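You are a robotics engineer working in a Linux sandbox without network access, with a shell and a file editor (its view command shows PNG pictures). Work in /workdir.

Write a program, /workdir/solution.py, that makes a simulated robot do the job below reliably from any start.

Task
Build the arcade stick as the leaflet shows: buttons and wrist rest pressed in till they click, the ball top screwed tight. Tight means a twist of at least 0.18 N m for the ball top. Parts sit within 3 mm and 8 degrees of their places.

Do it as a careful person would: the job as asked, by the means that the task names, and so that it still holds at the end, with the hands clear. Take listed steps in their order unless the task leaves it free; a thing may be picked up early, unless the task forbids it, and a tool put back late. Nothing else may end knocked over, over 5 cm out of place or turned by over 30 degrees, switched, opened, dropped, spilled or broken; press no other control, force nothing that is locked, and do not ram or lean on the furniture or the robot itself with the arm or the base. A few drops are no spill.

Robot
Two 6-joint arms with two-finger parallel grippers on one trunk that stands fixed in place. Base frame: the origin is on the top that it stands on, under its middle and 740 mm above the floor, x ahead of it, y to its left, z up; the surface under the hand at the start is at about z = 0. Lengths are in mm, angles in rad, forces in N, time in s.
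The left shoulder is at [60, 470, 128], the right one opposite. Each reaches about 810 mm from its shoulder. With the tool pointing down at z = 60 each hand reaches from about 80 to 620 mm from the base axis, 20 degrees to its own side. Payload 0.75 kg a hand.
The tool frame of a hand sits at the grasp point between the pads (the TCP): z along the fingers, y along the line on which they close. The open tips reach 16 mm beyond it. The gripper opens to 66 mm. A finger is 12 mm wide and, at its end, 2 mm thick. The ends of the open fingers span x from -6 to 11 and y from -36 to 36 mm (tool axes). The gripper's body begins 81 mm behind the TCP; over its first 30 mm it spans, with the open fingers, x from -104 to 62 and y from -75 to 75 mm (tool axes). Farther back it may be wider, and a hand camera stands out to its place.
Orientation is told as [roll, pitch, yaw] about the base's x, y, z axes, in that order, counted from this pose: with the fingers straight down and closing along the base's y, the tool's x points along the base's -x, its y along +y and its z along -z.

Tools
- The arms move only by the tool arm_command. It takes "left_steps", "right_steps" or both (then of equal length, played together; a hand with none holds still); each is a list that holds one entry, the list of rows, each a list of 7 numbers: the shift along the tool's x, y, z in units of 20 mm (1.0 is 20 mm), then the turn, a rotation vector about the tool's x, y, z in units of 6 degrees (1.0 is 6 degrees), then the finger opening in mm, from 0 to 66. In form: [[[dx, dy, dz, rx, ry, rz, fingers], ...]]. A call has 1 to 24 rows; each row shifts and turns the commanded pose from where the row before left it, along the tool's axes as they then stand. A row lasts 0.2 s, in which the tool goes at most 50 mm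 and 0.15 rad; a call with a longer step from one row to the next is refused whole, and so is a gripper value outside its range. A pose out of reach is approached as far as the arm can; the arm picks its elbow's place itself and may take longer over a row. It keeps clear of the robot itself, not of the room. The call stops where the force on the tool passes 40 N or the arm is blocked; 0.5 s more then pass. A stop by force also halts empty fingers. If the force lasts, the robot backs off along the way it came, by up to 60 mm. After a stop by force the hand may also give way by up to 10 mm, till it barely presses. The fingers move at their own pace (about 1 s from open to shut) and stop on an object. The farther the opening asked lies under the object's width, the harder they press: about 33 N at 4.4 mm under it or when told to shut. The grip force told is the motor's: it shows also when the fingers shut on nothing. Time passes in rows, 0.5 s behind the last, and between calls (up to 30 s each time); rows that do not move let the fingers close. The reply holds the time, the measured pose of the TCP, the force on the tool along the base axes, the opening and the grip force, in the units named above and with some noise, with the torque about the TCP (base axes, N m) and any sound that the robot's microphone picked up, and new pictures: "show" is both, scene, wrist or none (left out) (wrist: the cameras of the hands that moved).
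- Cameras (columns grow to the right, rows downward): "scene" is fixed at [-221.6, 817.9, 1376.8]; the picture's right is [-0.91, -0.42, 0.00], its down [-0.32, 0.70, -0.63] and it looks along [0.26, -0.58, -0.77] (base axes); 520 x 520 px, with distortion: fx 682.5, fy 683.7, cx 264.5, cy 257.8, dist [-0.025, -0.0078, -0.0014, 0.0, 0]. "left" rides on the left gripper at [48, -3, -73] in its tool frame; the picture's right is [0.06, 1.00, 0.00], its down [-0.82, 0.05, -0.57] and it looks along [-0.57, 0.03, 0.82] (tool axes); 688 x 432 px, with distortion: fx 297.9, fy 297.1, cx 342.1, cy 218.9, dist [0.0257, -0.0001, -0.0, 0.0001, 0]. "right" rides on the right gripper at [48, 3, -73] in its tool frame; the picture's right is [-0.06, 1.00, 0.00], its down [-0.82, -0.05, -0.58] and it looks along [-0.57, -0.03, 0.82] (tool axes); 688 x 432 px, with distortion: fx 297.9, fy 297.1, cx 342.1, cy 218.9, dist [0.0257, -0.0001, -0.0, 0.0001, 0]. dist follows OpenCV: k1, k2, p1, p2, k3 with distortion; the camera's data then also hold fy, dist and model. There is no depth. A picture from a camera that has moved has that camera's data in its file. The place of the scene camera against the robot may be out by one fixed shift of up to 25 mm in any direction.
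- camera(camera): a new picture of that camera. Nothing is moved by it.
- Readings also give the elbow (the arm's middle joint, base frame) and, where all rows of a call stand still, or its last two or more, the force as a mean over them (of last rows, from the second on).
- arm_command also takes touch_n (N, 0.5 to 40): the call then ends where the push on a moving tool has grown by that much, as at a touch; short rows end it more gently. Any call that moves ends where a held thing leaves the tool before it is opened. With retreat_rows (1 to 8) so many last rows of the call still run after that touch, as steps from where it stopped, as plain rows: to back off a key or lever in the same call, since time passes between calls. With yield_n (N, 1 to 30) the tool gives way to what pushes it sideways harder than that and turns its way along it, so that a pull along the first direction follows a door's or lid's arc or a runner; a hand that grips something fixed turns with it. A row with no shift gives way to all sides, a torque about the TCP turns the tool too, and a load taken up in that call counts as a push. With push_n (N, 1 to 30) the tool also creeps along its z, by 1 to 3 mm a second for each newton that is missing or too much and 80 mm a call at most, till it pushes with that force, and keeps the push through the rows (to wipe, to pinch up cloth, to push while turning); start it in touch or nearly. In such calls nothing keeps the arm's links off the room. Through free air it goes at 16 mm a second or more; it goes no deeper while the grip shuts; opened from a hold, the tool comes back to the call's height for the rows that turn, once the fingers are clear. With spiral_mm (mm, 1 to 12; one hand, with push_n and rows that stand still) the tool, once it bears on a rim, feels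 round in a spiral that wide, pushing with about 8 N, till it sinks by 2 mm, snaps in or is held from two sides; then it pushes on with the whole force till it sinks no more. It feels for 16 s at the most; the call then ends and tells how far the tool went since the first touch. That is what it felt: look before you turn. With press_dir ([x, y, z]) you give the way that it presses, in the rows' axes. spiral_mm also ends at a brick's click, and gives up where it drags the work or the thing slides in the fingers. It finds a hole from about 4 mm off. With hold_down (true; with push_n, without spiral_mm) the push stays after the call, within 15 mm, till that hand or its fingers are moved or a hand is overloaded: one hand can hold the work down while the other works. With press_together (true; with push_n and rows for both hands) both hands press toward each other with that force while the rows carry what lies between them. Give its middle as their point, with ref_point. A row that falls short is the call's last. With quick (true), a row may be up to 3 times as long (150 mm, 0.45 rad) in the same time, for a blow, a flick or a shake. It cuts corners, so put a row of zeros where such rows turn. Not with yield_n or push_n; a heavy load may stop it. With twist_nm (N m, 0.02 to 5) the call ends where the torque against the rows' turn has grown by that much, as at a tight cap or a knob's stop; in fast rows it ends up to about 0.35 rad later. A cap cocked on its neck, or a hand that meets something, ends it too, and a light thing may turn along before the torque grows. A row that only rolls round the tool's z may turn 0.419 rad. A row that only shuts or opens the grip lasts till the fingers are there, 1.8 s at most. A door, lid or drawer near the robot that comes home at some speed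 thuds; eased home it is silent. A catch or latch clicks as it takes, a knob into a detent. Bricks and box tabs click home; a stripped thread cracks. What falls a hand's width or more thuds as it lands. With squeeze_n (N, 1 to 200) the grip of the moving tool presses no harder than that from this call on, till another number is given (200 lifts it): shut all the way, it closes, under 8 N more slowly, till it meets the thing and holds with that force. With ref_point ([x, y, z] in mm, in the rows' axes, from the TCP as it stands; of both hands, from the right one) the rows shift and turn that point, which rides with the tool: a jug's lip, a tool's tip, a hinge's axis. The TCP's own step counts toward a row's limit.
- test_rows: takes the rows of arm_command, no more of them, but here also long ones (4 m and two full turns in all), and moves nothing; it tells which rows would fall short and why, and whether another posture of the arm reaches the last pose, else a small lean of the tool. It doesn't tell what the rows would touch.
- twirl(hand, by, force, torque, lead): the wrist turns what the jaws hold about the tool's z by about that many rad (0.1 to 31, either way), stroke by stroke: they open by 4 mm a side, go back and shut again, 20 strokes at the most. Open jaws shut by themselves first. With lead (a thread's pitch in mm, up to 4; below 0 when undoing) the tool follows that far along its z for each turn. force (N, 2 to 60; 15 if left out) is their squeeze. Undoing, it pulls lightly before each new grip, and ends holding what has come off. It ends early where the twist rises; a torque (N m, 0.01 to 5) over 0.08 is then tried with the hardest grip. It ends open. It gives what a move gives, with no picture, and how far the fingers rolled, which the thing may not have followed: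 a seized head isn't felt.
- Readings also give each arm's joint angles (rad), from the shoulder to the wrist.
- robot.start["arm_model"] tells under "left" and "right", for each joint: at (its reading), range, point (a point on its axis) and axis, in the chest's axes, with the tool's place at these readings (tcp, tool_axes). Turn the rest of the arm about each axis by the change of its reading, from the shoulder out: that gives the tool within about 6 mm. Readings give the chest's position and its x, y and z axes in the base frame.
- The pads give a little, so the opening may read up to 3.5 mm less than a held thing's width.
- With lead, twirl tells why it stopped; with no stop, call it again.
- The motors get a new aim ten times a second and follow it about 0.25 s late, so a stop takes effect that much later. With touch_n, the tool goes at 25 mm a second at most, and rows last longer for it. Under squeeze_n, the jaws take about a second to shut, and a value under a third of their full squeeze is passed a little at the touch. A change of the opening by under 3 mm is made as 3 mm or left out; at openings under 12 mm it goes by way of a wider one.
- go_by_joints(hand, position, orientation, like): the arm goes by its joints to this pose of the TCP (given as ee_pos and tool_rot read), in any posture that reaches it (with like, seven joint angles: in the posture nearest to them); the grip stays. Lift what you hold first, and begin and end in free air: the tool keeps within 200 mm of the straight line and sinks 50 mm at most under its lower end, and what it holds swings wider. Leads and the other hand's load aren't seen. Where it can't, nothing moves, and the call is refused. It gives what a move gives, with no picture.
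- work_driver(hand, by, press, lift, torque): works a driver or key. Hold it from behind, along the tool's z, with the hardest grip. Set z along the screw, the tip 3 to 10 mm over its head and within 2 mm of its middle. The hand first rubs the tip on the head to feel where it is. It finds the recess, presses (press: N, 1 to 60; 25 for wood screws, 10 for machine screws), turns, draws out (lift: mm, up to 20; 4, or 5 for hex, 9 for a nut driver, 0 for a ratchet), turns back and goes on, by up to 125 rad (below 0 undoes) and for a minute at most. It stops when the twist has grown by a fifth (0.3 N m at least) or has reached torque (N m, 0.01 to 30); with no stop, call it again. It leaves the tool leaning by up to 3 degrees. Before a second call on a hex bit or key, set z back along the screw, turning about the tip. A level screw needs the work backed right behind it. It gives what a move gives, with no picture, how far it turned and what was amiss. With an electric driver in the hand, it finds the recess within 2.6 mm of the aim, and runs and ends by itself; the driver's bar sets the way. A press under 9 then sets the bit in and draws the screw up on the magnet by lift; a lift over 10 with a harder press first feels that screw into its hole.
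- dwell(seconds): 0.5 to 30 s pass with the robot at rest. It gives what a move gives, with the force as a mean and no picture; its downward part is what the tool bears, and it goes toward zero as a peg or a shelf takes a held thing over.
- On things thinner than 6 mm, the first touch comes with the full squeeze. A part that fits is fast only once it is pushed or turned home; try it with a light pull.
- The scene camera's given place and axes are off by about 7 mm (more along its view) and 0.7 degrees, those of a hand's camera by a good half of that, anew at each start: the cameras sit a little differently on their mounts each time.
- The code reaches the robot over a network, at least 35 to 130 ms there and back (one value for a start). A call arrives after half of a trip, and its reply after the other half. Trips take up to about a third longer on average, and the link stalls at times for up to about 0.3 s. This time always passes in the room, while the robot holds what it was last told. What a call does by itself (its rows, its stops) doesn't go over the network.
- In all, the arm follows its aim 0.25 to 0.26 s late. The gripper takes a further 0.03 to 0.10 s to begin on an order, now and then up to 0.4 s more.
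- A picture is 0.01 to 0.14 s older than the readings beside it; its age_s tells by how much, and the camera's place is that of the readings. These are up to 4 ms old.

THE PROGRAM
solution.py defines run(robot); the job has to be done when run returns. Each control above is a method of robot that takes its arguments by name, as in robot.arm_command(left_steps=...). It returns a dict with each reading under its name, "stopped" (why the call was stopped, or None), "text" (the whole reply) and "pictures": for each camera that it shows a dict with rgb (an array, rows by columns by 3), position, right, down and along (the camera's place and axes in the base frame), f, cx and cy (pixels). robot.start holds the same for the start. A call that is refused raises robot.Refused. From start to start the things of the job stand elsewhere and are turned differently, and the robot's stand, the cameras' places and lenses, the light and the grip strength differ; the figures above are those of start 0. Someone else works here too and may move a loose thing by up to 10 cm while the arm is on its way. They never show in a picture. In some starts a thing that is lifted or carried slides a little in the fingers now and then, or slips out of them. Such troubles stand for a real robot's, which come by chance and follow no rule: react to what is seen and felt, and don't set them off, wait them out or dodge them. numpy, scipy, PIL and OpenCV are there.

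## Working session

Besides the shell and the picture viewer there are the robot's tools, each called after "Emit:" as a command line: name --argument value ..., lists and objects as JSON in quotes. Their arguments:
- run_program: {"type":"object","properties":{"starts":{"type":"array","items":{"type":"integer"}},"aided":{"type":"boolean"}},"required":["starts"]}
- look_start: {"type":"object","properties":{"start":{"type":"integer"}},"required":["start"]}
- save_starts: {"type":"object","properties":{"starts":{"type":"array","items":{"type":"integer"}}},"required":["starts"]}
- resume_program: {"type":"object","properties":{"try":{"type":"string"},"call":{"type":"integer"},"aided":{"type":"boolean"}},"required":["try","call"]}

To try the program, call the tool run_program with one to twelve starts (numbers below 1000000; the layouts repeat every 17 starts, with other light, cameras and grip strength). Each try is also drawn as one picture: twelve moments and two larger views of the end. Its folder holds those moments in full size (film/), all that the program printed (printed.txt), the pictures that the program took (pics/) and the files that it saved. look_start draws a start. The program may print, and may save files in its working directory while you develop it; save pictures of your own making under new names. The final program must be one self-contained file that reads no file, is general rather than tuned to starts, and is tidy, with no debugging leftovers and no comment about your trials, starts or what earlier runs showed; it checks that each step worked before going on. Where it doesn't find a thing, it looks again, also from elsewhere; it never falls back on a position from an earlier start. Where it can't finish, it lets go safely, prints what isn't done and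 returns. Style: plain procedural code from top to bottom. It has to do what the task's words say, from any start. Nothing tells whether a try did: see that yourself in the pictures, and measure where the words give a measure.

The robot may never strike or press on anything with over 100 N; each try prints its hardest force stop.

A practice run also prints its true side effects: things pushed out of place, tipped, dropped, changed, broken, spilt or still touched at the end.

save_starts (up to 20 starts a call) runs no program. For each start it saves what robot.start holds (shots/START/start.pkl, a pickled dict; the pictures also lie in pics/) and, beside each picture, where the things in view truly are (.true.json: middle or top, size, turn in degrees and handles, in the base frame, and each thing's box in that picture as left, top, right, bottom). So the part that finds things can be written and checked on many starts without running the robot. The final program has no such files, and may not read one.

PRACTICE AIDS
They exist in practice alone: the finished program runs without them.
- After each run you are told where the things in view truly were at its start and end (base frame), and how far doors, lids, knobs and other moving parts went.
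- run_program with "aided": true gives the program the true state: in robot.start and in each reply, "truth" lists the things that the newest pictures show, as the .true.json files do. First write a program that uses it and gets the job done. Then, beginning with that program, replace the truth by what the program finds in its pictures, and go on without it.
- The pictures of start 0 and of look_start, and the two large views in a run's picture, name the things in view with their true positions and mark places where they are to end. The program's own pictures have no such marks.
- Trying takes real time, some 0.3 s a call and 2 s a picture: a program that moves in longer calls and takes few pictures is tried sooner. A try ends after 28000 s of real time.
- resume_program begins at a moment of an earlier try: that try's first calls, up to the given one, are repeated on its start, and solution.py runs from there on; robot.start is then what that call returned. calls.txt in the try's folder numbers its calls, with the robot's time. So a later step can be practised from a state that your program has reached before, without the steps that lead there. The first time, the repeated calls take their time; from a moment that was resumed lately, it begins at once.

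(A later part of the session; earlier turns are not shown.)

```bash
cd /workdir; cat dev/src/10_geometry.py dev/src/20_arm.py
```

```text
"""Builds the arcade stick as its leaflet shows.

The arms' readings are degrees off, so both arms are first calibrated against the case with their
hand cameras. Each part is then found, taken, measured in the fingers, set in its place and checked.
Lengths are in mm and angles in rad. Poses are 4 x 4 matrices in the base frame unless named otherwise.
"""
from itertools import product

import cv2
import numpy as np
from scipy.ndimage import map_coordinates
from scipy.optimize import least_squares
from scipy.spatial.transform import Rotation

UP = np.array([0.0, 0.0, 1.0])
TOOL_DOWN = np.diag([-1.0, 1.0, -1.0])


class Unfinished(Exception):
    """A step of the job that cannot be done."""


# ---------------------------------------------------------------- geometry

def turn(vector):
    return cv2.Rodrigues(np.asarray(vector, float))[0]


def turn_vector(matrix):
    return Rotation.from_matrix(matrix).as_rotvec()


def pose(position=(0, 0, 0), axes=np.eye(3)):
    result = np.eye(4)
    result[:3, :3], result[:3, 3] = axes, position
    return result


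def inverse(frame):
    return pose(-frame[:3, :3].T @ frame[:3, 3], frame[:3, :3].T)


def carry(frame, points):
    """Points given in a frame, told in its parent."""
    return np.asarray(points, float) @ frame[:3, :3].T + frame[:3, 3]


def shifted(frame, by):
    return pose(by) @ frame


def nudged(frame, change):
    """The frame shifted by change[:3] and turned about its origin by change[3:] degrees."""
    return pose(frame[:3, 3] + change[:3], turn(np.radians(change[3:])) @ frame[:3, :3])


def flat_pose(x, y, z, yaw):
    return pose((x, y, z), turn(UP * yaw))


def yaw_of(frame):
    return np.arctan2(frame[1, 0], frame[0, 0])


def tool_axes(yaw, pitch=0.0, roll=0.0):
    return Rotation.from_euler("xyz", [roll, pitch, yaw]).as_matrix() @ TOOL_DOWN


def unit(vectors):
    return vectors / (np.linalg.norm(vectors, axis=-1, keepdims=True) + 1e-12)


def square(columns):
    left, _, right = np.linalg.svd(np.column_stack(columns))
    return left @ right


def turn_onto(start, end):
    """The shortest turn that takes one direction to another."""
    axis = np.cross(start, end)
    if np.linalg.norm(axis) < 1e-9:
        axis = np.cross(start, np.eye(3)[np.argmin(np.abs(start))])
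    return turn(unit(axis) * angle_between(start, end))


def angle_between(one, other):
    return np.arccos(np.clip(unit(one) @ unit(other), -1, 1))


def wrapped(angle):
    return (angle + np.pi) % (2 * np.pi) - np.pi


def spokes(count):
    angles = np.arange(count) * 2 * np.pi / count
    return np.column_stack([np.cos(angles), np.sin(angles), np.zeros(count)])


# ---------------------------------------------------------------- arms

JOINTS = [0, 1, 3, 4, 5, 6]
LINK, WRIST = 303.0, 200.0
REACH = 584.0
TRAVEL_HEIGHT = 150.0
OPEN = 66.0
# How far the command must lead each joint to move it down (row 0) and up (row 1) its range,
# and what each metre of reach adds to that.
LEAD = np.array([[-1.5, 4, -13, -2, -3, -3], [1.5, 5, -1.5, 2, 1, 2.5]]) / 1000
LEAD_BY_REACH = np.array([[0, -74, 0, 0, 0, 0], [0, -22, 0, 0, 0, 0]]) / 1000
# How far from its goal each joint is left rather than turned back. The other joints make up for it,
# weighing the tool's misses against the squares of their own turns.
PLAY = np.array([1, 4, 4, 1, 1, 4]) / 1000
WEIGHTS, DAMPING = np.array([1, 1, 0.4, 40, 40, 20]), 900.0


def make_arm(robot, name):
    start = robot.start
    model, picture = start["arm_model"][name], start["pictures"][name]
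    chest = np.array(start["chest position"], float)
    arm = {
        "robot": robot, "name": name, "grip": OPEN, "heard": [], "adrift": True, "lens": picture,
        "offsets": np.zeros(6), "gains": np.ones(3), "elbow limit": 505.0 if name == "right" else 540.0,
        "axes": unit(np.array(model["axis"], float)[JOINTS]),
        "points": np.array(model["point"], float)[JOINTS] + chest,
        "at": np.array(model["at"], float)[JOINTS],
        "range": np.array(model["range"], float)[JOINTS],
        "home": pose(model["tcp"] + chest, square(model["tool_axes"])),
        "lead": LEAD.copy(),
    }
    take_reading(arm, start)
    camera = pose(picture["position"], square([picture["right"], picture["down"], picture["along"]]))
    arm["given_mount"] = arm["mount"] = inverse(arm["read"]) @ camera
    arm["aim"] = arm["joints"] + leads(arm, arm["joints"]).mean(axis=0)
    return arm


def forward(arm, joints):
    """The tool's pose at these joint angles, and its Jacobian."""
    frame, axes, points = np.eye(4), np.empty((6, 3)), np.empty((6, 3))
    for i, (axis, point) in enumerate(zip(arm["axes"], arm["points"])):
        axes[i], points[i] = frame[:3, :3] @ axis, carry(frame, point)
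        spin = turn(axis * (joints[i] - arm["at"][i]))
        frame = frame @ pose(point - spin @ point, spin)
    frame = frame @ arm["home"]
    return frame, np.vstack([np.cross(axes, frame[:3, 3] - points).T, axes.T])


def solve_joints(arm, goal, joints):
    joints = np.array(joints, float)
    for _ in range(25):
        frame, jacobian = forward(arm, joints)
        miss = np.r_[goal[:3, 3] - frame[:3, 3], turn_vector(goal[:3, :3] @ frame[:3, :3].T)]
        step = np.linalg.lstsq(jacobian, miss, rcond=None)[0]
        joints += step * min(1.0, 0.5 / (np.abs(step).max() + 1e-12))
        if np.abs(step).max() < 1e-5:
            return joints
    return None


def wrist_reach(arm, frame):
    """The way from the shoulder to the wrist."""
    return frame[:3, 3] - WRIST * frame[:3, 2] - arm["points"][1]


def elbow_room(arm, frame):
    """How much farther the elbow, which folds back as the hand comes near, may go toward the wall."""
    reach = wrist_reach(arm, frame)
    rise = np.arctan2(reach[2], np.hypot(*reach[:2])) + np.arccos(min(np.linalg.norm(reach) / (2 * LINK), 1))
    return arm["elbow limit"] - abs(arm["points"][1][1] + LINK * np.cos(rise) * unit(reach[:2])[1])


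def posture(arm, goal):
    """The joint readings that put the tool truly at a pose, or None where it is out of reach."""
    reach = wrist_reach(arm, goal)
    if np.linalg.norm(reach) > REACH or np.hypot(*reach[:2]) < 100 or elbow_room(arm, goal) < 0:
        return None
    side = arm["axes"][0][2]
    heading = np.arctan2(reach[1], reach[0])
    yaw = np.arctan2(-goal[0, 1], goal[1, 1])
    joints = solve_joints(arm, goal, [side * heading, 0.2, 1.5, 0.0, 1.4, side * wrapped(heading - yaw)])
    if joints is None:
        return None
    joints = wrapped(joints - arm["offsets"])
    inside = (joints > arm["range"][:, 0] + 0.15) & (joints < arm["range"][:, 1] - 0.15)
    return joints if inside.all() and joints[4] > 0.2 and abs(joints[3]) < 1.7 else None


def take_reading(arm, reply):
    name = arm["name"]
    roll, pitch, yaw = reply[name + "_tool_rot"]
    arm["read"] = pose(reply[name + "_ee_pos"], tool_axes(yaw, pitch, roll))
    rough = np.array(reply[name + "_joint angles"], float)[JOINTS]
    fine = solve_joints(arm, arm["read"], rough)
    arm["joints"] = fine if fine is not None and np.abs(fine - rough).max() < 0.02 else rough
    arm["width"] = reply[name + "_width"]
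    arm["force"] = np.array(reply.get(name + "_mean force", reply[name + "_wrist_force"]), float)
    arm["twist"] = -arm["read"][:3, 2] @ reply[name + "_ft_torque"]
    arm["reply"] = reply
    arm["heard"] += [line for line in reply.get("text", "").splitlines() if line.startswith("heard")]


def tool_pose(arm):
    """Where the tool truly is."""
    return forward(arm, arm["joints"] + arm["offsets"])[0]


def off_by(arm, goal):
    return np.linalg.norm((tool_pose(arm) - goal)[:3, 3] * WEIGHTS[:3])


def rows_along(frames, grip):
    rows = []
    for before, after in zip(frames, frames[1:]):
        step = inverse(before) @ after
        rows.append([*step[:3, 3] / 20, *np.degrees(turn_vector(step[:3, :3])) / 6, grip])
    return [[float(value) for value in row] for row in rows]


def path_between(arm, start, end, stride):
    """Poses from one set of joint angles to another: straight but for the elbow's sake, never round a joint's stop."""
    first, last = forward(arm, start)[0][:3, 3], forward(arm, end)[0][:3, 3]
    count = int(max(1, np.ceil(np.linalg.norm(last - first) / stride)))
    while True:
        frames = [pose(first + share * (last - first), forward(arm, start + share * (end - start))[0][:3, :3])
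                  for share in np.linspace(0, 1, count + 1)]
        least = min(0.0, elbow_room(arm, frames[0]), elbow_room(arm, frames[-1])) - 2
        for frame in frames:
            while elbow_room(arm, frame) < least and np.linalg.norm(wrist_reach(arm, frame)) < REACH - 100:
                frame[:2, 3] += 3 * unit(wrist_reach(arm, frame)[:2])
        steps = [np.linalg.norm((a - b)[:3, 3]) for a, b in zip(frames, frames[1:])]
        turns = [np.linalg.norm(turn_vector(a[:3, :3].T @ b[:3, :3])) for a, b in zip(frames, frames[1:])]
        if max(turns) < 0.14 and max(steps) < 48:
            return frames
        count = max(count + 1, int(count * max(turns) / 0.14))


def send(arm, rows, **options):
    """Plays rows; tells whether they all ran."""
    for first in range(0, len(rows), 24):
        reply = arm["robot"].arm_command(**{arm["name"] + "_steps": [rows[first:first + 24]]}, **options)
        take_reading(arm, reply)
        if reply["stopped"] or "approached as far as" in reply["text"]:
            arm["aim"], arm["adrift"] = arm["joints"].copy(), True
            return False
    return True


def still_rows(arm, count):
    return [[0.0] * 6 + [float(arm["grip"])] for _ in range(count)]


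def leads(arm, joints):
    return arm["lead"] + LEAD_BY_REACH * np.hypot(*wrist_reach(arm, forward(arm, joints)[0])[:2]) / 1000


def aim_for(arm, goal, free):
    """The joint command that brings the tool to rest at a goal against the joints' friction."""
    gap, lead, (down, up) = goal - arm["joints"], arm["aim"] - arm["joints"], leads(arm, goal)
    stays = (np.abs(gap) < PLAY) & (gap * (lead - (down + up) / 2) < 0)
    if not stays.all():
        jacobian = forward(arm, goal + arm["offsets"])[1] * WEIGHTS[:, None]
        others, miss = jacobian[:, ~stays], jacobian[:, stays] @ gap[stays]
        gap[~stays] += np.linalg.solve(others.T @ others + DAMPING * np.eye(others.shape[1]), others.T @ miss)
    # A joint that sticks just short of its goal is urged harder.
    urged = free & (np.abs(gap) < 0.012)
    going = np.where(gap > 0, np.where(urged, np.maximum(lead, up), up), np.where(urged, np.minimum(lead, down), down))
    resting = np.clip(lead, 0.8 * down + 0.2 * up, 0.2 * down + 0.8 * up) if free else lead
    return arm["joints"] + np.where(stays | (np.abs(gap) < 0.0006), resting, gap + going)


def move(arm, goal, stride=40.0, free=True, **options):
    """Takes the tool straight to a true pose; tells whether nothing stopped it. Free moves teach the friction."""
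    joints = posture(arm, goal)
    if joints is None:
        return False
    before, aim = arm["joints"], aim_for(arm, joints, free)
    rows = rows_along(path_between(arm, arm["aim"], aim, stride), arm["grip"])
    arm["aim"] = aim
    if not send(arm, rows + still_rows(arm, 1), **options):
        return False
    moved = arm["joints"] - before
    if free and not arm["adrift"] and np.abs(moved).max() < 0.3:
        error = np.clip(aim - arm["joints"] - leads(arm, joints), -0.008, 0.008)
        error *= np.array([moved < -0.004, moved > 0.004])
        arm["lead"] += 0.08 * (error.sum(axis=0) + error / 2)
    return True


def renew_aim(arm):
    """Makes the commanded pose known again after a call that left it open. Only in free air."""
    aim = arm["joints"] + leads(arm, arm["joints"]).mean(axis=0)
    frame = forward(arm, aim)[0]
    angles = Rotation.from_matrix(frame[:3, :3] @ TOOL_DOWN).as_euler("xyz")
    try:
        take_reading(arm, arm["robot"].go_by_joints(
            hand=arm["name"], position=frame[:3, 3].tolist(), orientation=angles.tolist(),
            like=np.insert(aim, 2, 0.0).tolist()))
    except arm["robot"].Refused:
        return
    arm["aim"], arm["adrift"] = aim, False


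def set_grip(arm, opening):
    arm["grip"] = float(np.clip(opening, 0, OPEN))
    send(arm, still_rows(arm, 3))


def settle(arm, goal, within=0.4, stride=20.0):
    """Takes the tool to a pose and corrects it until it is that near; tells whether nothing was in the way."""
    for attempt in range(7):
        if not move(arm, goal, stride) or np.linalg.norm(arm["force"]) > 20:
            return False
        if off_by(arm, goal) < within * (1 + attempt / 4):
            return True
    return off_by(arm, goal) < 3


def lower(arm, tool, first, last, force=6.0):
    """Lowers the hand from one height over a pose to another; tells whether nothing held it up."""
    for height in np.linspace(first, last, int(np.ceil((first - last) / 2.5)) + 1):
        goal = shifted(tool, height * UP)
        if not move(arm, goal, 3):
            return False
        lag, push = tool_pose(arm)[2, 3] - goal[2, 3], arm["force"][2]
        if push > force or lag > (1.5 if push > 4.5 else 3.5):
            return False
    return True


def push_along(arm, steps, **options):
    """Keeps the hand pushing straight down while it takes these steps along its x and y."""
    rows = [[x / 20, y / 20, 0.0, 0.0, 0.0, 0.0, arm["grip"]] for x, y in steps]
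    send(arm, rows, press_dir=(-tool_pose(arm)[2, :3]).tolist(), **options)
    arm["aim"], arm["adrift"] = arm["joints"].copy(), True


def withdraw(arm, by):
    """Moves the hand off what it may touch, and makes its commanded pose known again."""
    for share in (1.0, 0.6, 0.3):
        if posture(arm, shifted(tool_pose(arm), share * by)) is not None:
            move(arm, shifted(tool_pose(arm), share * by), 8.0)
            break
    if arm["adrift"]:
        renew_aim(arm)
```

```bash
cd /workdir; cat dev/src/80_build.py dev/src/85_screw.py dev/src/90_run.py
```

```text
# ---------------------------------------------------------------- building

# For each kind: how far above its seat it first meets the case or the lever, and where it is let go.
HEIGHTS = {"arcade button": (16.2, 10.0), "menu button": (16.2, 10.0), "wrist rest": (4.0, 0.5),
           "sleeve": (37.0, 4.0), "dust disc": (37.0, 8.0), "ball top": (10.0, 0.0)}
CLICKING = ("arcade button", "menu button", "wrist rest")
# How far above its seat a button stands when it is cocked in its hole.
COCKED = 8.0


def see_case(world, view, parts):
    """The case's pose as a close view shows it, or None where it is not about where it was."""
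    case, edges, share = fit_case(view, world["case"], (12, 8, 5, 3, 2, 2), parts)
    near = np.linalg.norm(carry(case, BOX_CORNERS) - carry(world["case"], BOX_CORNERS), axis=1).max() < 9
    return case if near and share > 0.58 and len(edges[0]) > 40 else None


def release_room(maps, part, tool):
    """How high over its seat a part is let go, so that the fingers clear its neighbours, and their room there."""
    kind, lowest = part["kind"], HEIGHTS[part["kind"]][1]
    for height in (lowest, lowest + 1.5, lowest + 3) if kind in GROOVES else (lowest,):
        room = room_for(maps, carry(shifted(tool, height * UP), hand_points(breadth(kind, part["hold"]) + 8)))
        if room > 0:
            break
    return height, room


def seat_options(world, part):
    """The poses of the right hand that would hold a part in its seat, the best first."""
    arm, kind, hold, maps, options = world["right"], part["kind"], part["hold"], map_heights(world, part), []
    (entry, lowest), yaws, view = HEIGHTS[kind], YAWS, make_view(arm, arm["lens"])
    clear = clear_of_fingers(view) & ~cover(view, [(kind, view["tool"] @ hold)])
    points, _, names = case_edges()
    points = points[~np.isin(names, [other["edges"] for other in world["parts"] if other["built"]])]
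    if kind == "wrist rest":
        yaws = yaw_of(world["case"]) - yaw_of(pose(axes=upright_axes(hold, 0.0)) @ hold) + np.array([0, np.pi])
    for yaw in yaws:
        axes = upright_axes(hold, yaw)
        tool = pose(carry(world["case"], part["seat"]) - axes @ hold[:3, 3], axes)
        (release, room), cost = release_room(maps, part, tool), ease(arm, shifted(tool, (entry + 25) * UP))
        if room > 0 and cost is not None:
            shown = inside(clear, project(view, carry(world["case"], points), shifted(tool, (entry + 15) * UP) @ arm["mount"]))
            options.append((cost + release - lowest + CRAMPED[min(room + 2, 6)] - min(shown.sum(), 180) / 45, tool))
    return [tool for _, tool in sorted(options, key=lambda option: option[0])]


def line_up(world, part):
    """Carries a part over its seat and looks at both; gives the tool's pose that seats it, or None."""
    arm, kind, unseen = world["right"], part["kind"], 0
    for attempt in range(4):
        options = seat_options(world, part)
        if not options:
            return None
        tool = options[min(2 * attempt, len(options) - 1)]
        arrived = travel(world, arm, shifted(tool, (HEIGHTS[kind][0] + 15 + 25 * unseen) * UP), part)
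        if not still_holds(arm, part):
            return None
        if not arrived:
            continue
        view = look(arm)
        hold = measure_hold(view, part)
        if hold is None:
            return None
        part["hold"], case = hold, see_case(world, view, world["parts"])
        if not can_build(world, arm, kind, hold, 0.06):
            return None
        if case is not None:
            axes = turn_onto(tool[:3, :3] @ hold[:3, 2], UP) @ tool[:3, :3]
            if kind == "wrist rest":
                axes = turn(UP * wrapped(2 * (yaw_of(case) - yaw_of(pose(axes=axes) @ hold))) / 2) @ axes
            return pose(carry(case, part["seat"]) - axes @ hold[:3, 3], axes)
        unseen += 1
        if unseen == 2:
            world["case lost"] = True
            return None
    return None


def feel_for_seat(arm):
    """Lets the hand feel round for the seat of a part that bears on a rim."""
    push_along(arm, [(0, 0)] * 2, push_n=8, spiral_mm=4)


def slide_in(arm):
    """Works the free end of the wrist rest into the recess, then slides it along until the other end follows."""
    wiggle = [(0, 1.5), (0, 1.5), (0, -2), (0, -2), (0, -2), (0, 1.5), (0, 1.5)]
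    push_along(arm, [(0, 0)] * 3 + wiggle + [(-2, 0)] * 6 + wiggle + [(0, 0)], push_n=5)


def insert(world, part, tool):
    """Lowers a lined-up part into its seat and, if it goes in, lets go."""
    arm, entry = world["right"], HEIGHTS[part["kind"]][0]
    release = release_room(map_heights(world, part), part, tool)[0]
    start = tool @ pose((4, 0, 0)) if part is world["rest"] else tool
    move(arm, shifted(start, (entry + 12) * UP), 15)
    settle(arm, shifted(start, (entry + 4) * UP), 0.3)
    down = lower(arm, start, entry + 1.5, release)
    if part is world["rest"]:
        slide_in(arm)
    elif not down and still_holds(arm, part):
        feel_for_seat(arm)
    if not still_holds(arm, part) or tool_pose(arm)[2, 3] - tool[2, 3] > release + 2.2:
        withdraw(arm, (entry + 15) * UP)
        return
    set_grip(arm, arm["width"] + 9)
    part["hold"] = None
    withdraw(arm, (tool[2, 3] + entry + 30 - tool_pose(arm)[2, 3]) * UP)


def wears_sleeve(view, case):
    """Whether the lever is black farther out than its bare shaft reaches."""
    lever, shade = case @ pose(LEVER), log_shade(view)
    side = np.cross(UP, unit(carry(inverse(lever), view["camera"][:3, 3]) * (1, 1, 0)))
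    rings = [[out * sense * side + height * UP for out in (5.3, 5.8) for height in (20, 22, 24)] for sense in (1, -1)]
    *flanks, top = (np.median(sample(shade, project(view, carry(lever, ring)))) for ring in (*rings, 19 * spokes(24)))
    return min(flanks) < top - 0.33


def is_seated(world, view, part):
    """Whether a view shows a part in its seat, where a button may also stand cocked."""
    case = see_case(world, view, [dict(other, built=True) if other is part else other for other in world["parts"]])
    if case is None:
        return False
    world["case close by"], view["blocks"], best = case, (), 0.4
    if part["kind"] == "sleeve":
        return wears_sleeve(view, case)
    for height in (0.0, COCKED) if part["kind"] in GROOVES else (max(part["proud"], 0),):
        seat = case @ pose(part["seat"] + height * UP)
        slack, searches = ((2, 2, 2, 10, 10, 0), (14, 9)) if height == COCKED else ((3, 3, 1, 0, 0, 0), ())
        frame, ((fit, shown),) = fit_part([view], part, seat, slack, (*searches, 6, 4, 2.5))
        if shown > 10 and best < min(fit / shown, 0.5) and np.linalg.norm((frame - seat)[:3, 3]) < 3:
            part["proud"], best = height, fit / shown
    return best > 0.4


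def in_own_seat(world, part):
    return np.linalg.norm(part["frame"][:3, 3] - carry(world["case"], part["seat"])) < 8 and part["frame"][2, 2] > 0.9


def clicked(arm):
    return any("snap" in sound or "click" in sound for sound in arm["heard"])


def press(world, part):
    """Presses the part below the hand home with the closed fingers; tells whether it clicked."""
    arm = world["right"]
    if clicked(arm):
        return True
    spot = carry(world["case close by"], part["seat"] + CLOUDS[part["kind"]][:, 2].max() * UP)
    axes = tool_pose(arm)[:3, :3]
    tool = pose(spot - axes @ CLOSED_TIPS, axes)
    set_grip(arm, 0)
    top, most = 1.5 * part["proud"], 35 if part is world["rest"] else 22
    if move(arm, shifted(tool, (top + 12) * UP), 10) and settle(arm, shifted(tool, (top + 4) * UP), 0.8, 4):
        for depth in np.arange(-top, 20, 1.6):
            if clicked(arm) or not move(arm, shifted(tool, -depth * UP), 2, False) or arm["force"][2] > most:
                break
    withdraw(arm, 35 * UP)
    return clicked(arm)


# ---------------------------------------------------------------- screwing the ball on

# The wrist's angles at the start and at the end of a stroke.
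STROKE_START, STROKE_END = -2.6, 2.1
# The thread's pitch, and how far above its seat the ball lies on the thread's start.
THREAD_PITCH, THREAD_START = 1.0, 5.3
# The twist beyond the wrist's friction to which the ball is turned, in N m: half as much again as tight.
TIGHT = 0.27
# How the ball is held once it is on its thread.
CENTRED = pose((0, 0, 7), TOOL_DOWN)


def twist(arm, hold, angle, **options):
    """Turns the hand clockwise about the ball, along the thread if it grips; tells whether nothing stopped it."""
    ball, sink = forward(arm, arm["aim"])[0] @ hold, THREAD_PITCH / (2 * np.pi) * (arm["grip"] == 0)
    frames = [ball @ pose(-share * sink * UP, turn(-share * UP)) @ inverse(hold)
              for share in np.linspace(0, angle, int(abs(angle) / (0.25 if hold is CENTRED else 0.14)) + 2)]
    arm["aim"] = solve_joints(arm, frames[-1], arm["aim"] + angle * np.eye(6)[5])
    return send(arm, rows_along(frames, arm["grip"]) + still_rows(arm, 1), **options)


def stroke(arm, part, hold, frictions):
    """Turns the gripped ball on by a stroke and lets go; tells whether its twist showed it to be tight."""
    before, shown = arm["joints"][5], 0
    if twist(arm, hold, max(STROKE_END - before, 0.1), twist_nm=0.12):
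        frictions.append(arm["twist"])
    else:
        for _ in range(14):
            if shown < 2 and arm["width"] > 30 and arm["joints"][5] < STROKE_END + 0.7:
                twist(arm, hold, 0.05)
                shown = (shown + 1) * (arm["twist"] - max(np.median(frictions), 0.05) > TIGHT)
    part["proud"] -= THREAD_PITCH * (arm["joints"][5] - before) / (2 * np.pi)
    set_grip(arm, 48)
    return shown == 2


def set_on_stud(world, part, tool):
    """Lowers the lined-up ball onto the stud and, if it goes on, gives it a first turn and lets go."""
    arm, entry, hold = world["right"], HEIGHTS["ball top"][0], part["hold"]
    part["proud"] = 0.0
    move(arm, shifted(tool, (entry + 12) * UP))
    for aside in (0 * UP, 0 * UP, *1.4 * spokes(4)):
        place = shifted(tool, aside)
        settle(arm, shifted(place, (entry + 4) * UP), 0.3)
        if lower(arm, place, entry + 1.5, 0.0, 10.0) or not still_holds(arm, part):
            break
        if tool_pose(arm)[2, 3] - tool[2, 3] < THREAD_START + 2:
            part["hold"], part["proud"] = None, THREAD_START
            stroke(arm, part, hold, [0.05])
            break
        move(arm, shifted(place, (entry + 7) * UP), 3, False)
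    withdraw(arm, 35 * UP)


def screw_home(world, part):
    """Screws the ball below the hand on, gripping it anew by sight for each stroke; tells whether it is tight."""
    arm, frictions, tight = world["right"], [0.05], False
    spot = carry(world["case close by"], part["seat"])
    upright = turn_onto(tool_pose(arm)[:3, 2], -UP) @ tool_pose(arm)[:3, :3]
    joints = posture(arm, pose(spot + 40 * UP, upright))
    axes = turn(((arm["joints"] if joints is None else joints)[5] - STROKE_START) * UP) @ upright
    move(arm, pose(spot + 40 * UP, axes))
    for _ in range(16):
        ball, view = pose(spot + max(part["proud"], 0) * UP), look(arm)
        ball, ((fit, shown),) = fit_part([view], part, ball, (8, 8, 0, 0, 0, 0), (24, 14, 8, 4, 2))
        spot[:2] = ball[:2, 3]
        if not (fit > 0.5 * shown > 5 and settle(arm, pose(ball[:3, 3] + CENTRED[2, 3] * UP, axes), 0.7, 8)):
            break
        set_grip(arm, 0)
        tight = stroke(arm, part, CENTRED, frictions)
        if tight:
            break
        if arm["adrift"]:
            withdraw(arm, 30 * UP)
        twist(arm, CENTRED, STROKE_START - arm["joints"][5])
    set_grip(arm, OPEN)
    withdraw(arm, 35 * UP)
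    return tight and part["proud"] < 1


# ---------------------------------------------------------------- the job

def install(world, part):
    """Puts the part that the right hand holds in its seat; tells whether it left the hand there."""
    arm, is_ball = world["right"], part["kind"] == "ball top"
    if is_ball and not (inspect_ball(world, part) and can_build(world, arm, "ball top", part["hold"], 0.06)):
        return False
    tool = line_up(world, part)
    if tool is not None:
        (set_on_stud if is_ball else insert)(world, part, tool)
    return part["hold"] is None and np.hypot(*(tool_pose(arm)[:3, 3] - carry(world["case"], part["seat"]))[:2]) < 30


def make_fast(world, part):
    """Makes sure that a part lies in its seat, and presses or screws it home; tells whether it is built in."""
    arm, kind = world["right"], part["kind"]
    seat = carry(world["case"], part["seat"])
    make_way(world, arm)
    set_grip(arm, OPEN)
    places = [pose(seat + 65 * UP + aside * axes[:, 0], axes)
              for aside in (0, 30) for axes in map(tool_axes, YAWS[::3])]
    places = sorted((place for place in places if ease(arm, place) is not None), key=lambda place: ease(arm, place))
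    over_it, efforts = np.linalg.norm(tool_pose(arm)[:3, 3] - seat) < 90, 0
    for place in [None] * int(over_it) + places[:5:2]:
        if (place is None or travel(world, arm, place)) and is_seated(world, look(arm), part):
            if screw_home(world, part) if kind == "ball top" else kind not in CLICKING or press(world, part):
                return True
            efforts, arm["grip"] = efforts + 1, OPEN
            if efforts == 2 and kind == "ball top":
                raise Unfinished("the ball top could not be screwed tight")
            if efforts == 2:
                break
    part["last seen"] = seat
    return False


def build_in(world, part):
    """Takes a part, by way of the table where it must change hands or be righted, and builds it in."""
    world["right"]["heard"].clear()
    for _ in range(14):
        if world["case lost"]:
            find_case_again(world)
        if part["frame"] is None:
            search(world, part)
            if in_own_seat(world, part) and make_fast(world, part):
                return
            if in_own_seat(world, part) and part["kind"] not in CLICKING:
                part["frame"] = None
                continue
        on_top = [other for other in world["parts"] if part is world["rest"] and other is not part
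                  and other["frame"] is not None and beyond_edge(part["frame"], REST_HALF, other["frame"][:3, 3]) < 2]
        taken = on_top[0] if on_top else part
        arm = fetch(world, taken)
        if arm is None:
            continue
        if taken is part and can_build(world, arm, part["kind"], part["hold"]) and install(world, part):
            if make_fast(world, part):
                return
        put_away(world, arm, taken)
    raise Unfinished(f"the {part['name']} could not be built in")


def look_round(world):
    """Calibrates the arms and maps the table."""
    views, world["case"] = survey(world["right"], world["left"])
    world["clutter"], wall = map_clutter(views, world["case"])
    world["right"]["elbow limit"] = wall - 90
    world["board"] = find_board(world, views)
    find_parts(world, views, world["parts"])


def let_go(arm):
    """Opens a hand, low over whatever is under it if it still holds a part, and parks it."""
    if arm["grip"] == 0 and arm["width"] > 5:
        move(arm, shifted(tool_pose(arm), (17 - tool_pose(arm)[2, 3]) * UP), 5, touch_n=8)
    set_grip(arm, OPEN)
    withdraw(arm, 30 * UP)
    park(arm)


def run(robot):
    parts = list_parts()
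    world = {"right": make_arm(robot, "right"), "left": make_arm(robot, "left"), "case lost": False, "parts": parts,
             "rest": next(part for part in parts if part["kind"] == "wrist rest")}
    try:
        look_round(world)
        for part in parts:
            build_in(world, part)
            part["built"], part["frame"] = True, None
    except (Unfinished, robot.Refused) as trouble:
        print(f"Stopped: {trouble}. Not built in: {', '.join(part['name'] for part in parts if not part['built'])}.")
    else:
        print("The arcade stick is built.")
    for arm in (world["right"], world["left"]):
        let_go(arm)
```

```bash
cd /workdir; cat dev/src/30_camera.py dev/src/40_case.py
```

```text
# ---------------------------------------------------------------- pictures

# Corners of one finger in the tool frame, y counted outward from the inner face of its tip.
TIP_FRONT, TIP_REAR, TIP_OUTER = (8.1, 0.0, 15.8), (-1.5, 0.0, 15.8), (8.1, 2.7, 15.8)
FINGER_FRONT, FINGER_REAR = (15.65, 17.0, -20.0), (-17.6, 4.4, -30.0)
# Level maps of the table.
MAP_CELL, MAP_CORNER, MAP_SHAPE = 3.0, np.array([-150.0, -720.0]), (400, 300)
MAP_SPOTS = np.stack([*np.mgrid[:MAP_SHAPE[0], :MAP_SHAPE[1]][::-1] * MAP_CELL + MAP_CORNER[:, None, None],
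                      np.zeros(MAP_SHAPE)], axis=-1)


def make_view(arm, picture):
    return {"arm": arm, "picture": picture, "joints": arm["joints"], "width": arm["width"], "layers": {},
            "tool": tool_pose(arm), "camera": tool_pose(arm) @ arm["mount"], "mount": arm["mount"]}


def look(arm):
    reply = arm["robot"].camera(camera=arm["name"])
    return make_view(arm, reply["pictures"][arm["name"]])


def project(view, points, camera=None):
    picture = view["picture"]
    camera = view["camera"] if camera is None else camera
    local = (np.reshape(points, (-1, 3)) - camera[:3, 3]) @ camera[:3, :3]
    x, y = (local[:, :2] / np.maximum(local[:, 2:], 1e-3)).T
    k1, k2, p1, p2 = picture["dist"][:4]
    r2 = np.minimum(x * x + y * y, 4.0)
    scale = 1 + k1 * r2 + k2 * r2 * r2
    pixels = np.column_stack([(x * scale + 2 * p1 * x * y + p2 * r2) * picture["f"] + picture["cx"],
                              (y * scale + 2 * p2 * x * y + p1 * r2) * picture["fy"] + picture["cy"]])
    pixels[local[:, 2] < 1] = -1e4
    return np.clip(pixels, -1e4, 1e4)


def rays(view, pixels):
    picture = view["picture"]
    lens = np.array([[picture["f"], 0, picture["cx"]], [0, picture["fy"], picture["cy"]], [0, 0, 1]])
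    flat = cv2.undistortPoints(np.reshape(pixels, (-1, 1, 2)).astype(float), lens, np.array(picture["dist"], float))
    return unit(np.column_stack([flat[:, 0], np.ones(len(flat))])) @ view["camera"][:3, :3].T


def at_height(view, pixels, height):
    """Where the rays through these pixels meet a level plane."""
    ways, eye = rays(view, pixels), view["camera"][:3, 3]
    return eye + ways * ((height - eye[2]) / np.minimum(ways[:, 2], -0.02))[:, None]


def finger_edges(width):
    """Points on the fingers' outline in the tool frame, each edge's direction, and its side."""
    points, tangents = [], []
    for side in (1, -1):
        for start, end, count, sense in ((TIP_OUTER, FINGER_FRONT, 14, 1), (TIP_REAR, FINGER_REAR, 14, -1),
                                         (TIP_FRONT, TIP_REAR, 4, -1)):
            start, end = (np.add(corner, (0, width / 2, 0)) * (1, side, 1) for corner in (start, end))
            points.append(start + np.linspace(0.15, 0.85, count)[:, None] * (end - start))
            tangents.append(np.tile(unit(end - start) * sense * side, (count, 1)))
    return np.vstack(points), np.vstack(tangents)


def clear_of_fingers(view, margin=3):
    """Mask of the pixels that the fingers do not cover."""
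    mask = np.ones(view["picture"]["rgb"].shape[:2], np.uint8)
    front, rear = np.subtract(FINGER_FRONT, TIP_OUTER), np.subtract(FINGER_REAR, TIP_REAR)
    blade = [TIP_FRONT, TIP_REAR, TIP_REAR + 2.0 * rear, (10, 60, -66), TIP_OUTER + 2.2 * front, TIP_OUTER]
    knuckle = [(26 + 9.5 * x, y, -59 + 10.5 * z) for x, z, _ in spokes(12) for y in (5, 27)]
    for side in (1, -1):
        for corners in (blade, knuckle):
            points = (np.array(corners, float) + (0, view["width"] / 2, 0)) * (1, side, 1)
            pixels = project(view, points, view["mount"])
            hull = cv2.convexHull(np.round(pixels[pixels[:, 0] > -1e4]).astype(np.int32))
            cv2.fillConvexPoly(mask, hull, 0)
    return cv2.erode(mask, np.ones((2 * margin + 1,) * 2, np.uint8)) > 0


def inside(mask, pixels, border=2):
    columns, rows = np.round(pixels).astype(int).T
    within = (columns >= border) & (rows >= border) & (columns < mask.shape[1] - border) & (rows < mask.shape[0] - border)
    return within & mask[np.where(within, rows, 0), np.where(within, columns, 0)]


def colours(view):
    """The picture, lightly smoothed, with the camera's colour cast taken out."""
    return cv2.GaussianBlur(view["picture"]["rgb"].astype(np.float32), (0, 0), 0.7) * view["arm"]["gains"].astype(np.float32)


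def sample(image, pixels):
    return map_coordinates(image, [pixels[..., 1], pixels[..., 0]], order=1, mode="nearest")


def edge_normals(view, points, tangents, camera=None):
    """Pixels of edge points and the unit normals there, to the left of each tangent in the picture."""
    pixels = project(view, points, camera)
    along = unit(project(view, points + 0.3 * tangents, camera) - pixels)
    return pixels, np.column_stack([along[:, 1], -along[:, 0]])


def rises(image, pixels, normals, offsets):
    """How steeply an image rises along each normal at each of the offsets."""
    spots = pixels[:, None] + normals[:, None] * np.broadcast_to(offsets, (len(pixels), np.shape(offsets)[-1]))[..., None]
    return sample(image, spots + 0.8 * normals[:, None]) - sample(image, spots - 0.8 * normals[:, None])


def peaks(strength, offsets):
    """For each row of strengths the offset of its best peak, near peaks preferred, and its height."""
    rows, last = np.arange(len(strength)), len(offsets) - 2
    best = np.argmax(strength * np.exp(-0.8 * (offsets / offsets[-1]) ** 2), axis=1)
    for _ in range(3):
        best = np.clip(best, 1, last)
        best += np.argmax([strength[rows, best + step] for step in (-1, 0, 1)], axis=0) - 1
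    real = (best >= 1) & (best <= last)
    best = np.clip(best, 1, last)
    before, top, after = (strength[rows, best + step] for step in (-1, 0, 1))
    shift = np.clip(0.5 * (before - after) / np.minimum(before - 2 * top + after, -1e-9), -1, 1)
    return offsets[best] + shift * (offsets[1] - offsets[0]), np.where(real, top, 0.0)


def misses(view, edges, camera=None, frame=None):
    """Distances in pixels from model points to the picture's edges that were matched to them."""
    points, found, normals = edges
    points = points if frame is None else carry(frame, points)
    return ((project(view, points, camera) - found) * normals).sum(axis=1)


def joined(edges, more):
    return tuple(np.vstack(pair) for pair in zip(edges, more))


def robust_fit(errors, priors, start, scale):
    """Least squares that outliers among the errors do not sway."""
    values = np.array(start, float)
    for _ in range(4):
        error = errors(values)
        weights = np.r_[1 / np.sqrt(1 + (error / scale) ** 2), np.ones(len(priors(values)))]
        now = np.r_[error, priors(values)]
        slopes = np.column_stack([(np.r_[errors(values + step), priors(values + step)] - now) / 0.01
                                  for step in 0.01 * np.eye(len(values))])
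        values -= np.linalg.lstsq(slopes * weights[:, None], now * weights, rcond=None)[0]
    return values


def level_map(view, image, height):
    """An image laid out on a level plane, rows along y and columns along x, and where it is known."""
    pixels = project(view, MAP_SPOTS + height * UP)
    known = inside(clear_of_fingers(view, 6), pixels).reshape(MAP_SHAPE)
    pixels = pixels.reshape(*MAP_SHAPE, 2).astype(np.float32)
    return cv2.remap(image, pixels[..., 0], pixels[..., 1], cv2.INTER_LINEAR), known


def best_placement(maps, templates, size, yaws):
    """The score and the level pose at which templates, given by along and across, match level maps best."""
    half = int(size / MAP_CELL)
    ys, xs = np.mgrid[-half:half + 1, -half:half + 1] * MAP_CELL
    best = (-np.inf, None)
    for yaw in np.radians(yaws):
        layouts = templates(xs * np.cos(yaw) + ys * np.sin(yaw), ys * np.cos(yaw) - xs * np.sin(yaw))
        score = sum(cv2.filter2D(np.float32(image), -1, np.float32(layout), borderType=cv2.BORDER_CONSTANT)
                    for image, layout in zip(maps, layouts))
        _, top, _, (column, row) = cv2.minMaxLoc(score)
        if top > best[0]:
            best = (top, flat_pose(*MAP_SPOTS[row, column], yaw))
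    return best
# ---------------------------------------------------------------- the case

# The case's frame lies in the middle of its top, x along its length with the lever on the left.
CASE_TOP = 50.0
CASE_HALF = np.array([130.0, 90.0])
CASE_BOX = np.r_[CASE_HALF, CASE_TOP / 2]
BOX_CORNERS = np.array([(-1, -1, 0), (1, -1, 0), (1, 1, 0), (-1, 1, 0)]) * np.r_[CASE_HALF, 0]
LEVER = np.array([-78.0, 8.0, 0.0])
SHAFT_HEIGHT = 37.0
RECESS = np.array([0.0, -66.0, 0.0])
# The leaflet's buttons in its order: colour, place and radius of the hole.
BUTTONS = [("white", (-45, 67), 12), ("green", (-8, 67), 12),
           ("blue", (20, 16), 15), ("yellow", (54, 30), 15), ("red", (91, 30), 15),
           ("red", (14, -22), 15), ("blue", (49, -8), 15), ("yellow", (86, -8), 15)]


def case_edges():
    """Edges on the case's top: points, directions to their brighter side, and what they belong to."""
    points, normals, names = [], [], []

    def circle(name, centre, radius, count, sense):
        points.append(np.r_[centre[:2], 0] + radius * spokes(count))
        normals.append(sense * spokes(count))
        names.extend([name] * count)

    def outline(name, corners, spacing, sense, trim):
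        for start, end in zip(corners, np.roll(corners, -1, axis=0)):
            count = max(2, int(np.linalg.norm(end - start) / spacing))
            points.append(start + np.linspace(trim, 1 - trim, count)[:, None] * (end - start))
            normals.append(np.tile(sense * np.cross(unit(end - start), UP), (count, 1)))
            names.extend([name] * count)

    corners = np.array([(-1, -1, 0), (1, -1, 0), (1, 1, 0), (-1, 1, 0)], float)
    for index, (_, place, radius) in enumerate(BUTTONS):
        circle(f"hole {index}", place, radius - 0.22, 24, 1)
    circle("ring", LEVER, 38.8, 48, 1)
    circle("ring", LEVER, 40.9, 48, -1)
    for way in spokes(8):
        across = 4 * np.cross(UP, way)
        outline("mark", LEVER + np.array([27.4 * way - across, 36.4 * way, 27.4 * way + across]), 9, -1, 0.35)
    for corner in corners:
        circle("mark", corner * (119.2, 79.2, 0), 2.95, 6, -1)
    outline("recess", RECESS + corners * (99.9, 14.95, 0), 6, 1, 0.06)
    outline("rim", corners * np.r_[CASE_HALF, 0], 8, 1, 0.09)
    return np.vstack(points), np.vstack(normals), np.array(names)


def fit_case(view, case, searches, parts=()):
    """Fits the case's edges from a guess of its pose; gives the pose, the matched edges and their share."""
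    image = colours(view)
    shade, orange = np.sqrt(image.mean(axis=2)) / 4, (image[..., 0] - image[..., 2]) / 80
    in_sight = clear_of_fingers(view) & ~cover(view, [(part["kind"], view["tool"] @ part["hold"])
                                                     for part in parts if part["hold"] is not None])
    built = [part for part in parts if part["built"]]
    clear = in_sight & ~cover(view, [(part["kind"], case @ pose(part["seat"])) for part in built])
    caps = [part for part in built if part["kind"] in GROOVES
            and np.linalg.norm(carry(case, part["seat"]) - view["camera"][:3, 3]) < 190]
    points, bright, names = case_edges()
    eye = carry(inverse(case), view["camera"][:3, 3])
    usable = ~((names == "rim") & (((eye - points) * bright).sum(axis=1) > 0))
    points, bright, names = points[usable], bright[usable], names[usable]
    pivot = pose(carry(inverse(case), view["tool"][:3, 3]) * (1, 1, 0))
    guess, change = case @ pivot, np.zeros(6)

    def placed(values):
        return nudged(guess, values) @ inverse(pivot)

    for search in searches:
        case = placed(change)
        pixels, normals = edge_normals(view, carry(case, points), np.cross(bright, UP) @ case[:3, :3].T)
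        offsets = np.arange(-search, search + 0.1, 0.5)
        strength = np.where((names == "ring")[:, None], rises(orange, pixels, normals, offsets),
                            rises(shade, pixels, normals, offsets))
        offset, height = peaks(strength, offsets)
        shown = inside(clear, pixels)
        good = shown & (height > 0.05)
        edges, count = (points[good], (pixels + normals * offset[:, None])[good], normals[good]), shown.sum()
        for cap in caps:
            (spots, found, across), more = match_cap(view, cap, case @ pose(cap["seat"]), offsets, in_sight)
            edges, count = joined(edges, (spots + cap["seat"], found, across)), count + more
        change = robust_fit(lambda values: misses(view, edges, frame=placed(values)),
                            lambda values: values * (0.3, 0.3, 1, 1.5, 1.5, 0.6) * (0.3 if search > 4 else 1.0), change, max(search / 6, 0.35))
    close = np.abs(misses(view, edges, frame=placed(change))) < 0.9
    return placed(change), tuple(part[close] for part in edges), close.sum() / max(count, 1)


def guess_case(views):
    """A rough pose of the case: a dark slab with an orange ring, sought in the views laid out level."""
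    dark, ring = np.zeros((2, *MAP_SHAPE), np.float32)
    for view in views:
        image, known = level_map(view, colours(view), CASE_TOP)
        red, green, blue = image.transpose(2, 0, 1) + 4
        dark += known * np.where(blue > 0.88 * red, np.where(green < 170, 1.0, 0.0), -1.0)
        thin = cv2.morphologyEx((red - green) / (red + green), cv2.MORPH_TOPHAT, np.ones((4, 4), np.uint8))
        ring += known * np.clip(thin - 0.04, 0, 0.1) * 10

    def slab_and_ring(along, across):
        beyond = np.maximum(np.abs(along) - CASE_HALF[0], np.abs(across) - CASE_HALF[1])
        return [np.where(beyond < 0, 1.0, np.where(beyond < 25, -1.0, 0.0)),
                6 * np.exp(-0.5 * ((np.hypot(along - LEVER[0], across - LEVER[1]) - 40) / 12) ** 2)]

    return shifted(best_placement([dark, ring], slab_and_ring, 195, range(0, 360, 4))[1], CASE_TOP * UP)


def seek_case(view, case, parts=()):
    """Fits the case where its guessed pose or the camera's may be far out; None if it is not seen."""
    tool = pose(view["tool"][:3, 3])
    tries = [np.zeros(6)] + [sign * step for step in np.diag([14, 14, 0, 4, 4, 6])[[0, 1, 3, 4, 5]] for sign in (1, -1)]
    for change in tries:
        fit = fit_case(view, nudged(tool, change) @ inverse(tool) @ case, (24, 18, 12, 8, 5, 3, 2, 2), parts)
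        if fit[2] > 0.6 and len(fit[1][0]) > 130:
            return fit
    return None


def find_finger_edges(view, search):
    points, tangents = finger_edges(view["width"])
    pixels, normals = edge_normals(view, points, tangents, view["mount"])
    offsets = np.arange(-search, search + 0.1, 0.5)
    offset, height = peaks(rises(np.sqrt(colours(view).mean(axis=2)) / 4, pixels, normals, offsets), offsets)
    good = (height > 0.3) & inside(np.ones(view["picture"]["rgb"].shape[:2], bool), pixels)
    return points[good], (pixels + normals * offset[:, None])[good], normals[good]


def renew_views(views):
    for view in views:
        view["mount"] = view["arm"]["mount"]
        view["tool"] = forward(view["arm"], view["joints"] + view["arm"]["offsets"])[0]
        view["camera"] = view["tool"] @ view["mount"]


def calibrate_mount(arm, views):
    """Finds where the camera sits on the hand from the fingers' outline."""
    shift = np.zeros(3)
    for search in (36, 24, 14, 8, 4, 2):
        for view in views:
            view["fingers"] = find_finger_edges(view, search)
        shift = robust_fit(lambda by: np.concatenate([misses(view, view["fingers"], shifted(arm["given_mount"], by))
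                                                      for view in views]),
                           lambda by: by / 2, shift, max(search / 5, 0.4))
        arm["mount"] = shifted(arm["given_mount"], shift)
        renew_views(views)


def calibrate(arms, views, case):
    """Finds the joints' offsets, the cameras' mounts and the case's pose that explain all matched edges."""
    def unpack(values):
        mounts = {arm["name"]: (np.radians(part[:6]), nudged(arm["given_mount"], part[6:]))
                  for arm, part in zip(arms, values[3:].reshape(-1, 12))}
        return flat_pose(values[0], values[1], CASE_TOP, np.radians(values[2])), mounts

    def errors(values):
        frame, mounts = unpack(values)
        result = [values[3:] / np.tile([3, 1.5, 1.5, 3, 3, 3, 4, 4, 4, 0.3, 0.3, 0.3], len(arms))]
        for view in views:
            offsets, mount = mounts[view["arm"]["name"]]
            result.append(misses(view, view["fingers"], mount) / 2)
            if "edges" in view:
                camera = forward(view["arm"], view["joints"] + offsets)[0] @ mount
                result.append(misses(view, view["edges"], camera, frame) / 2.5)
        return np.concatenate(result)

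    start = [case[0, 3], case[1, 3], np.degrees(yaw_of(case))]
    for arm in arms:
        start += [*np.degrees(arm["offsets"]), *(arm["mount"] - arm["given_mount"])[:3, 3], 0, 0, 0]
    case, mounts = unpack(least_squares(errors, start, loss="soft_l1", f_scale=0.5, max_nfev=30).x)
    for arm in arms:
        arm["offsets"], arm["mount"] = mounts[arm["name"]]
    renew_views(views)
    return case
```

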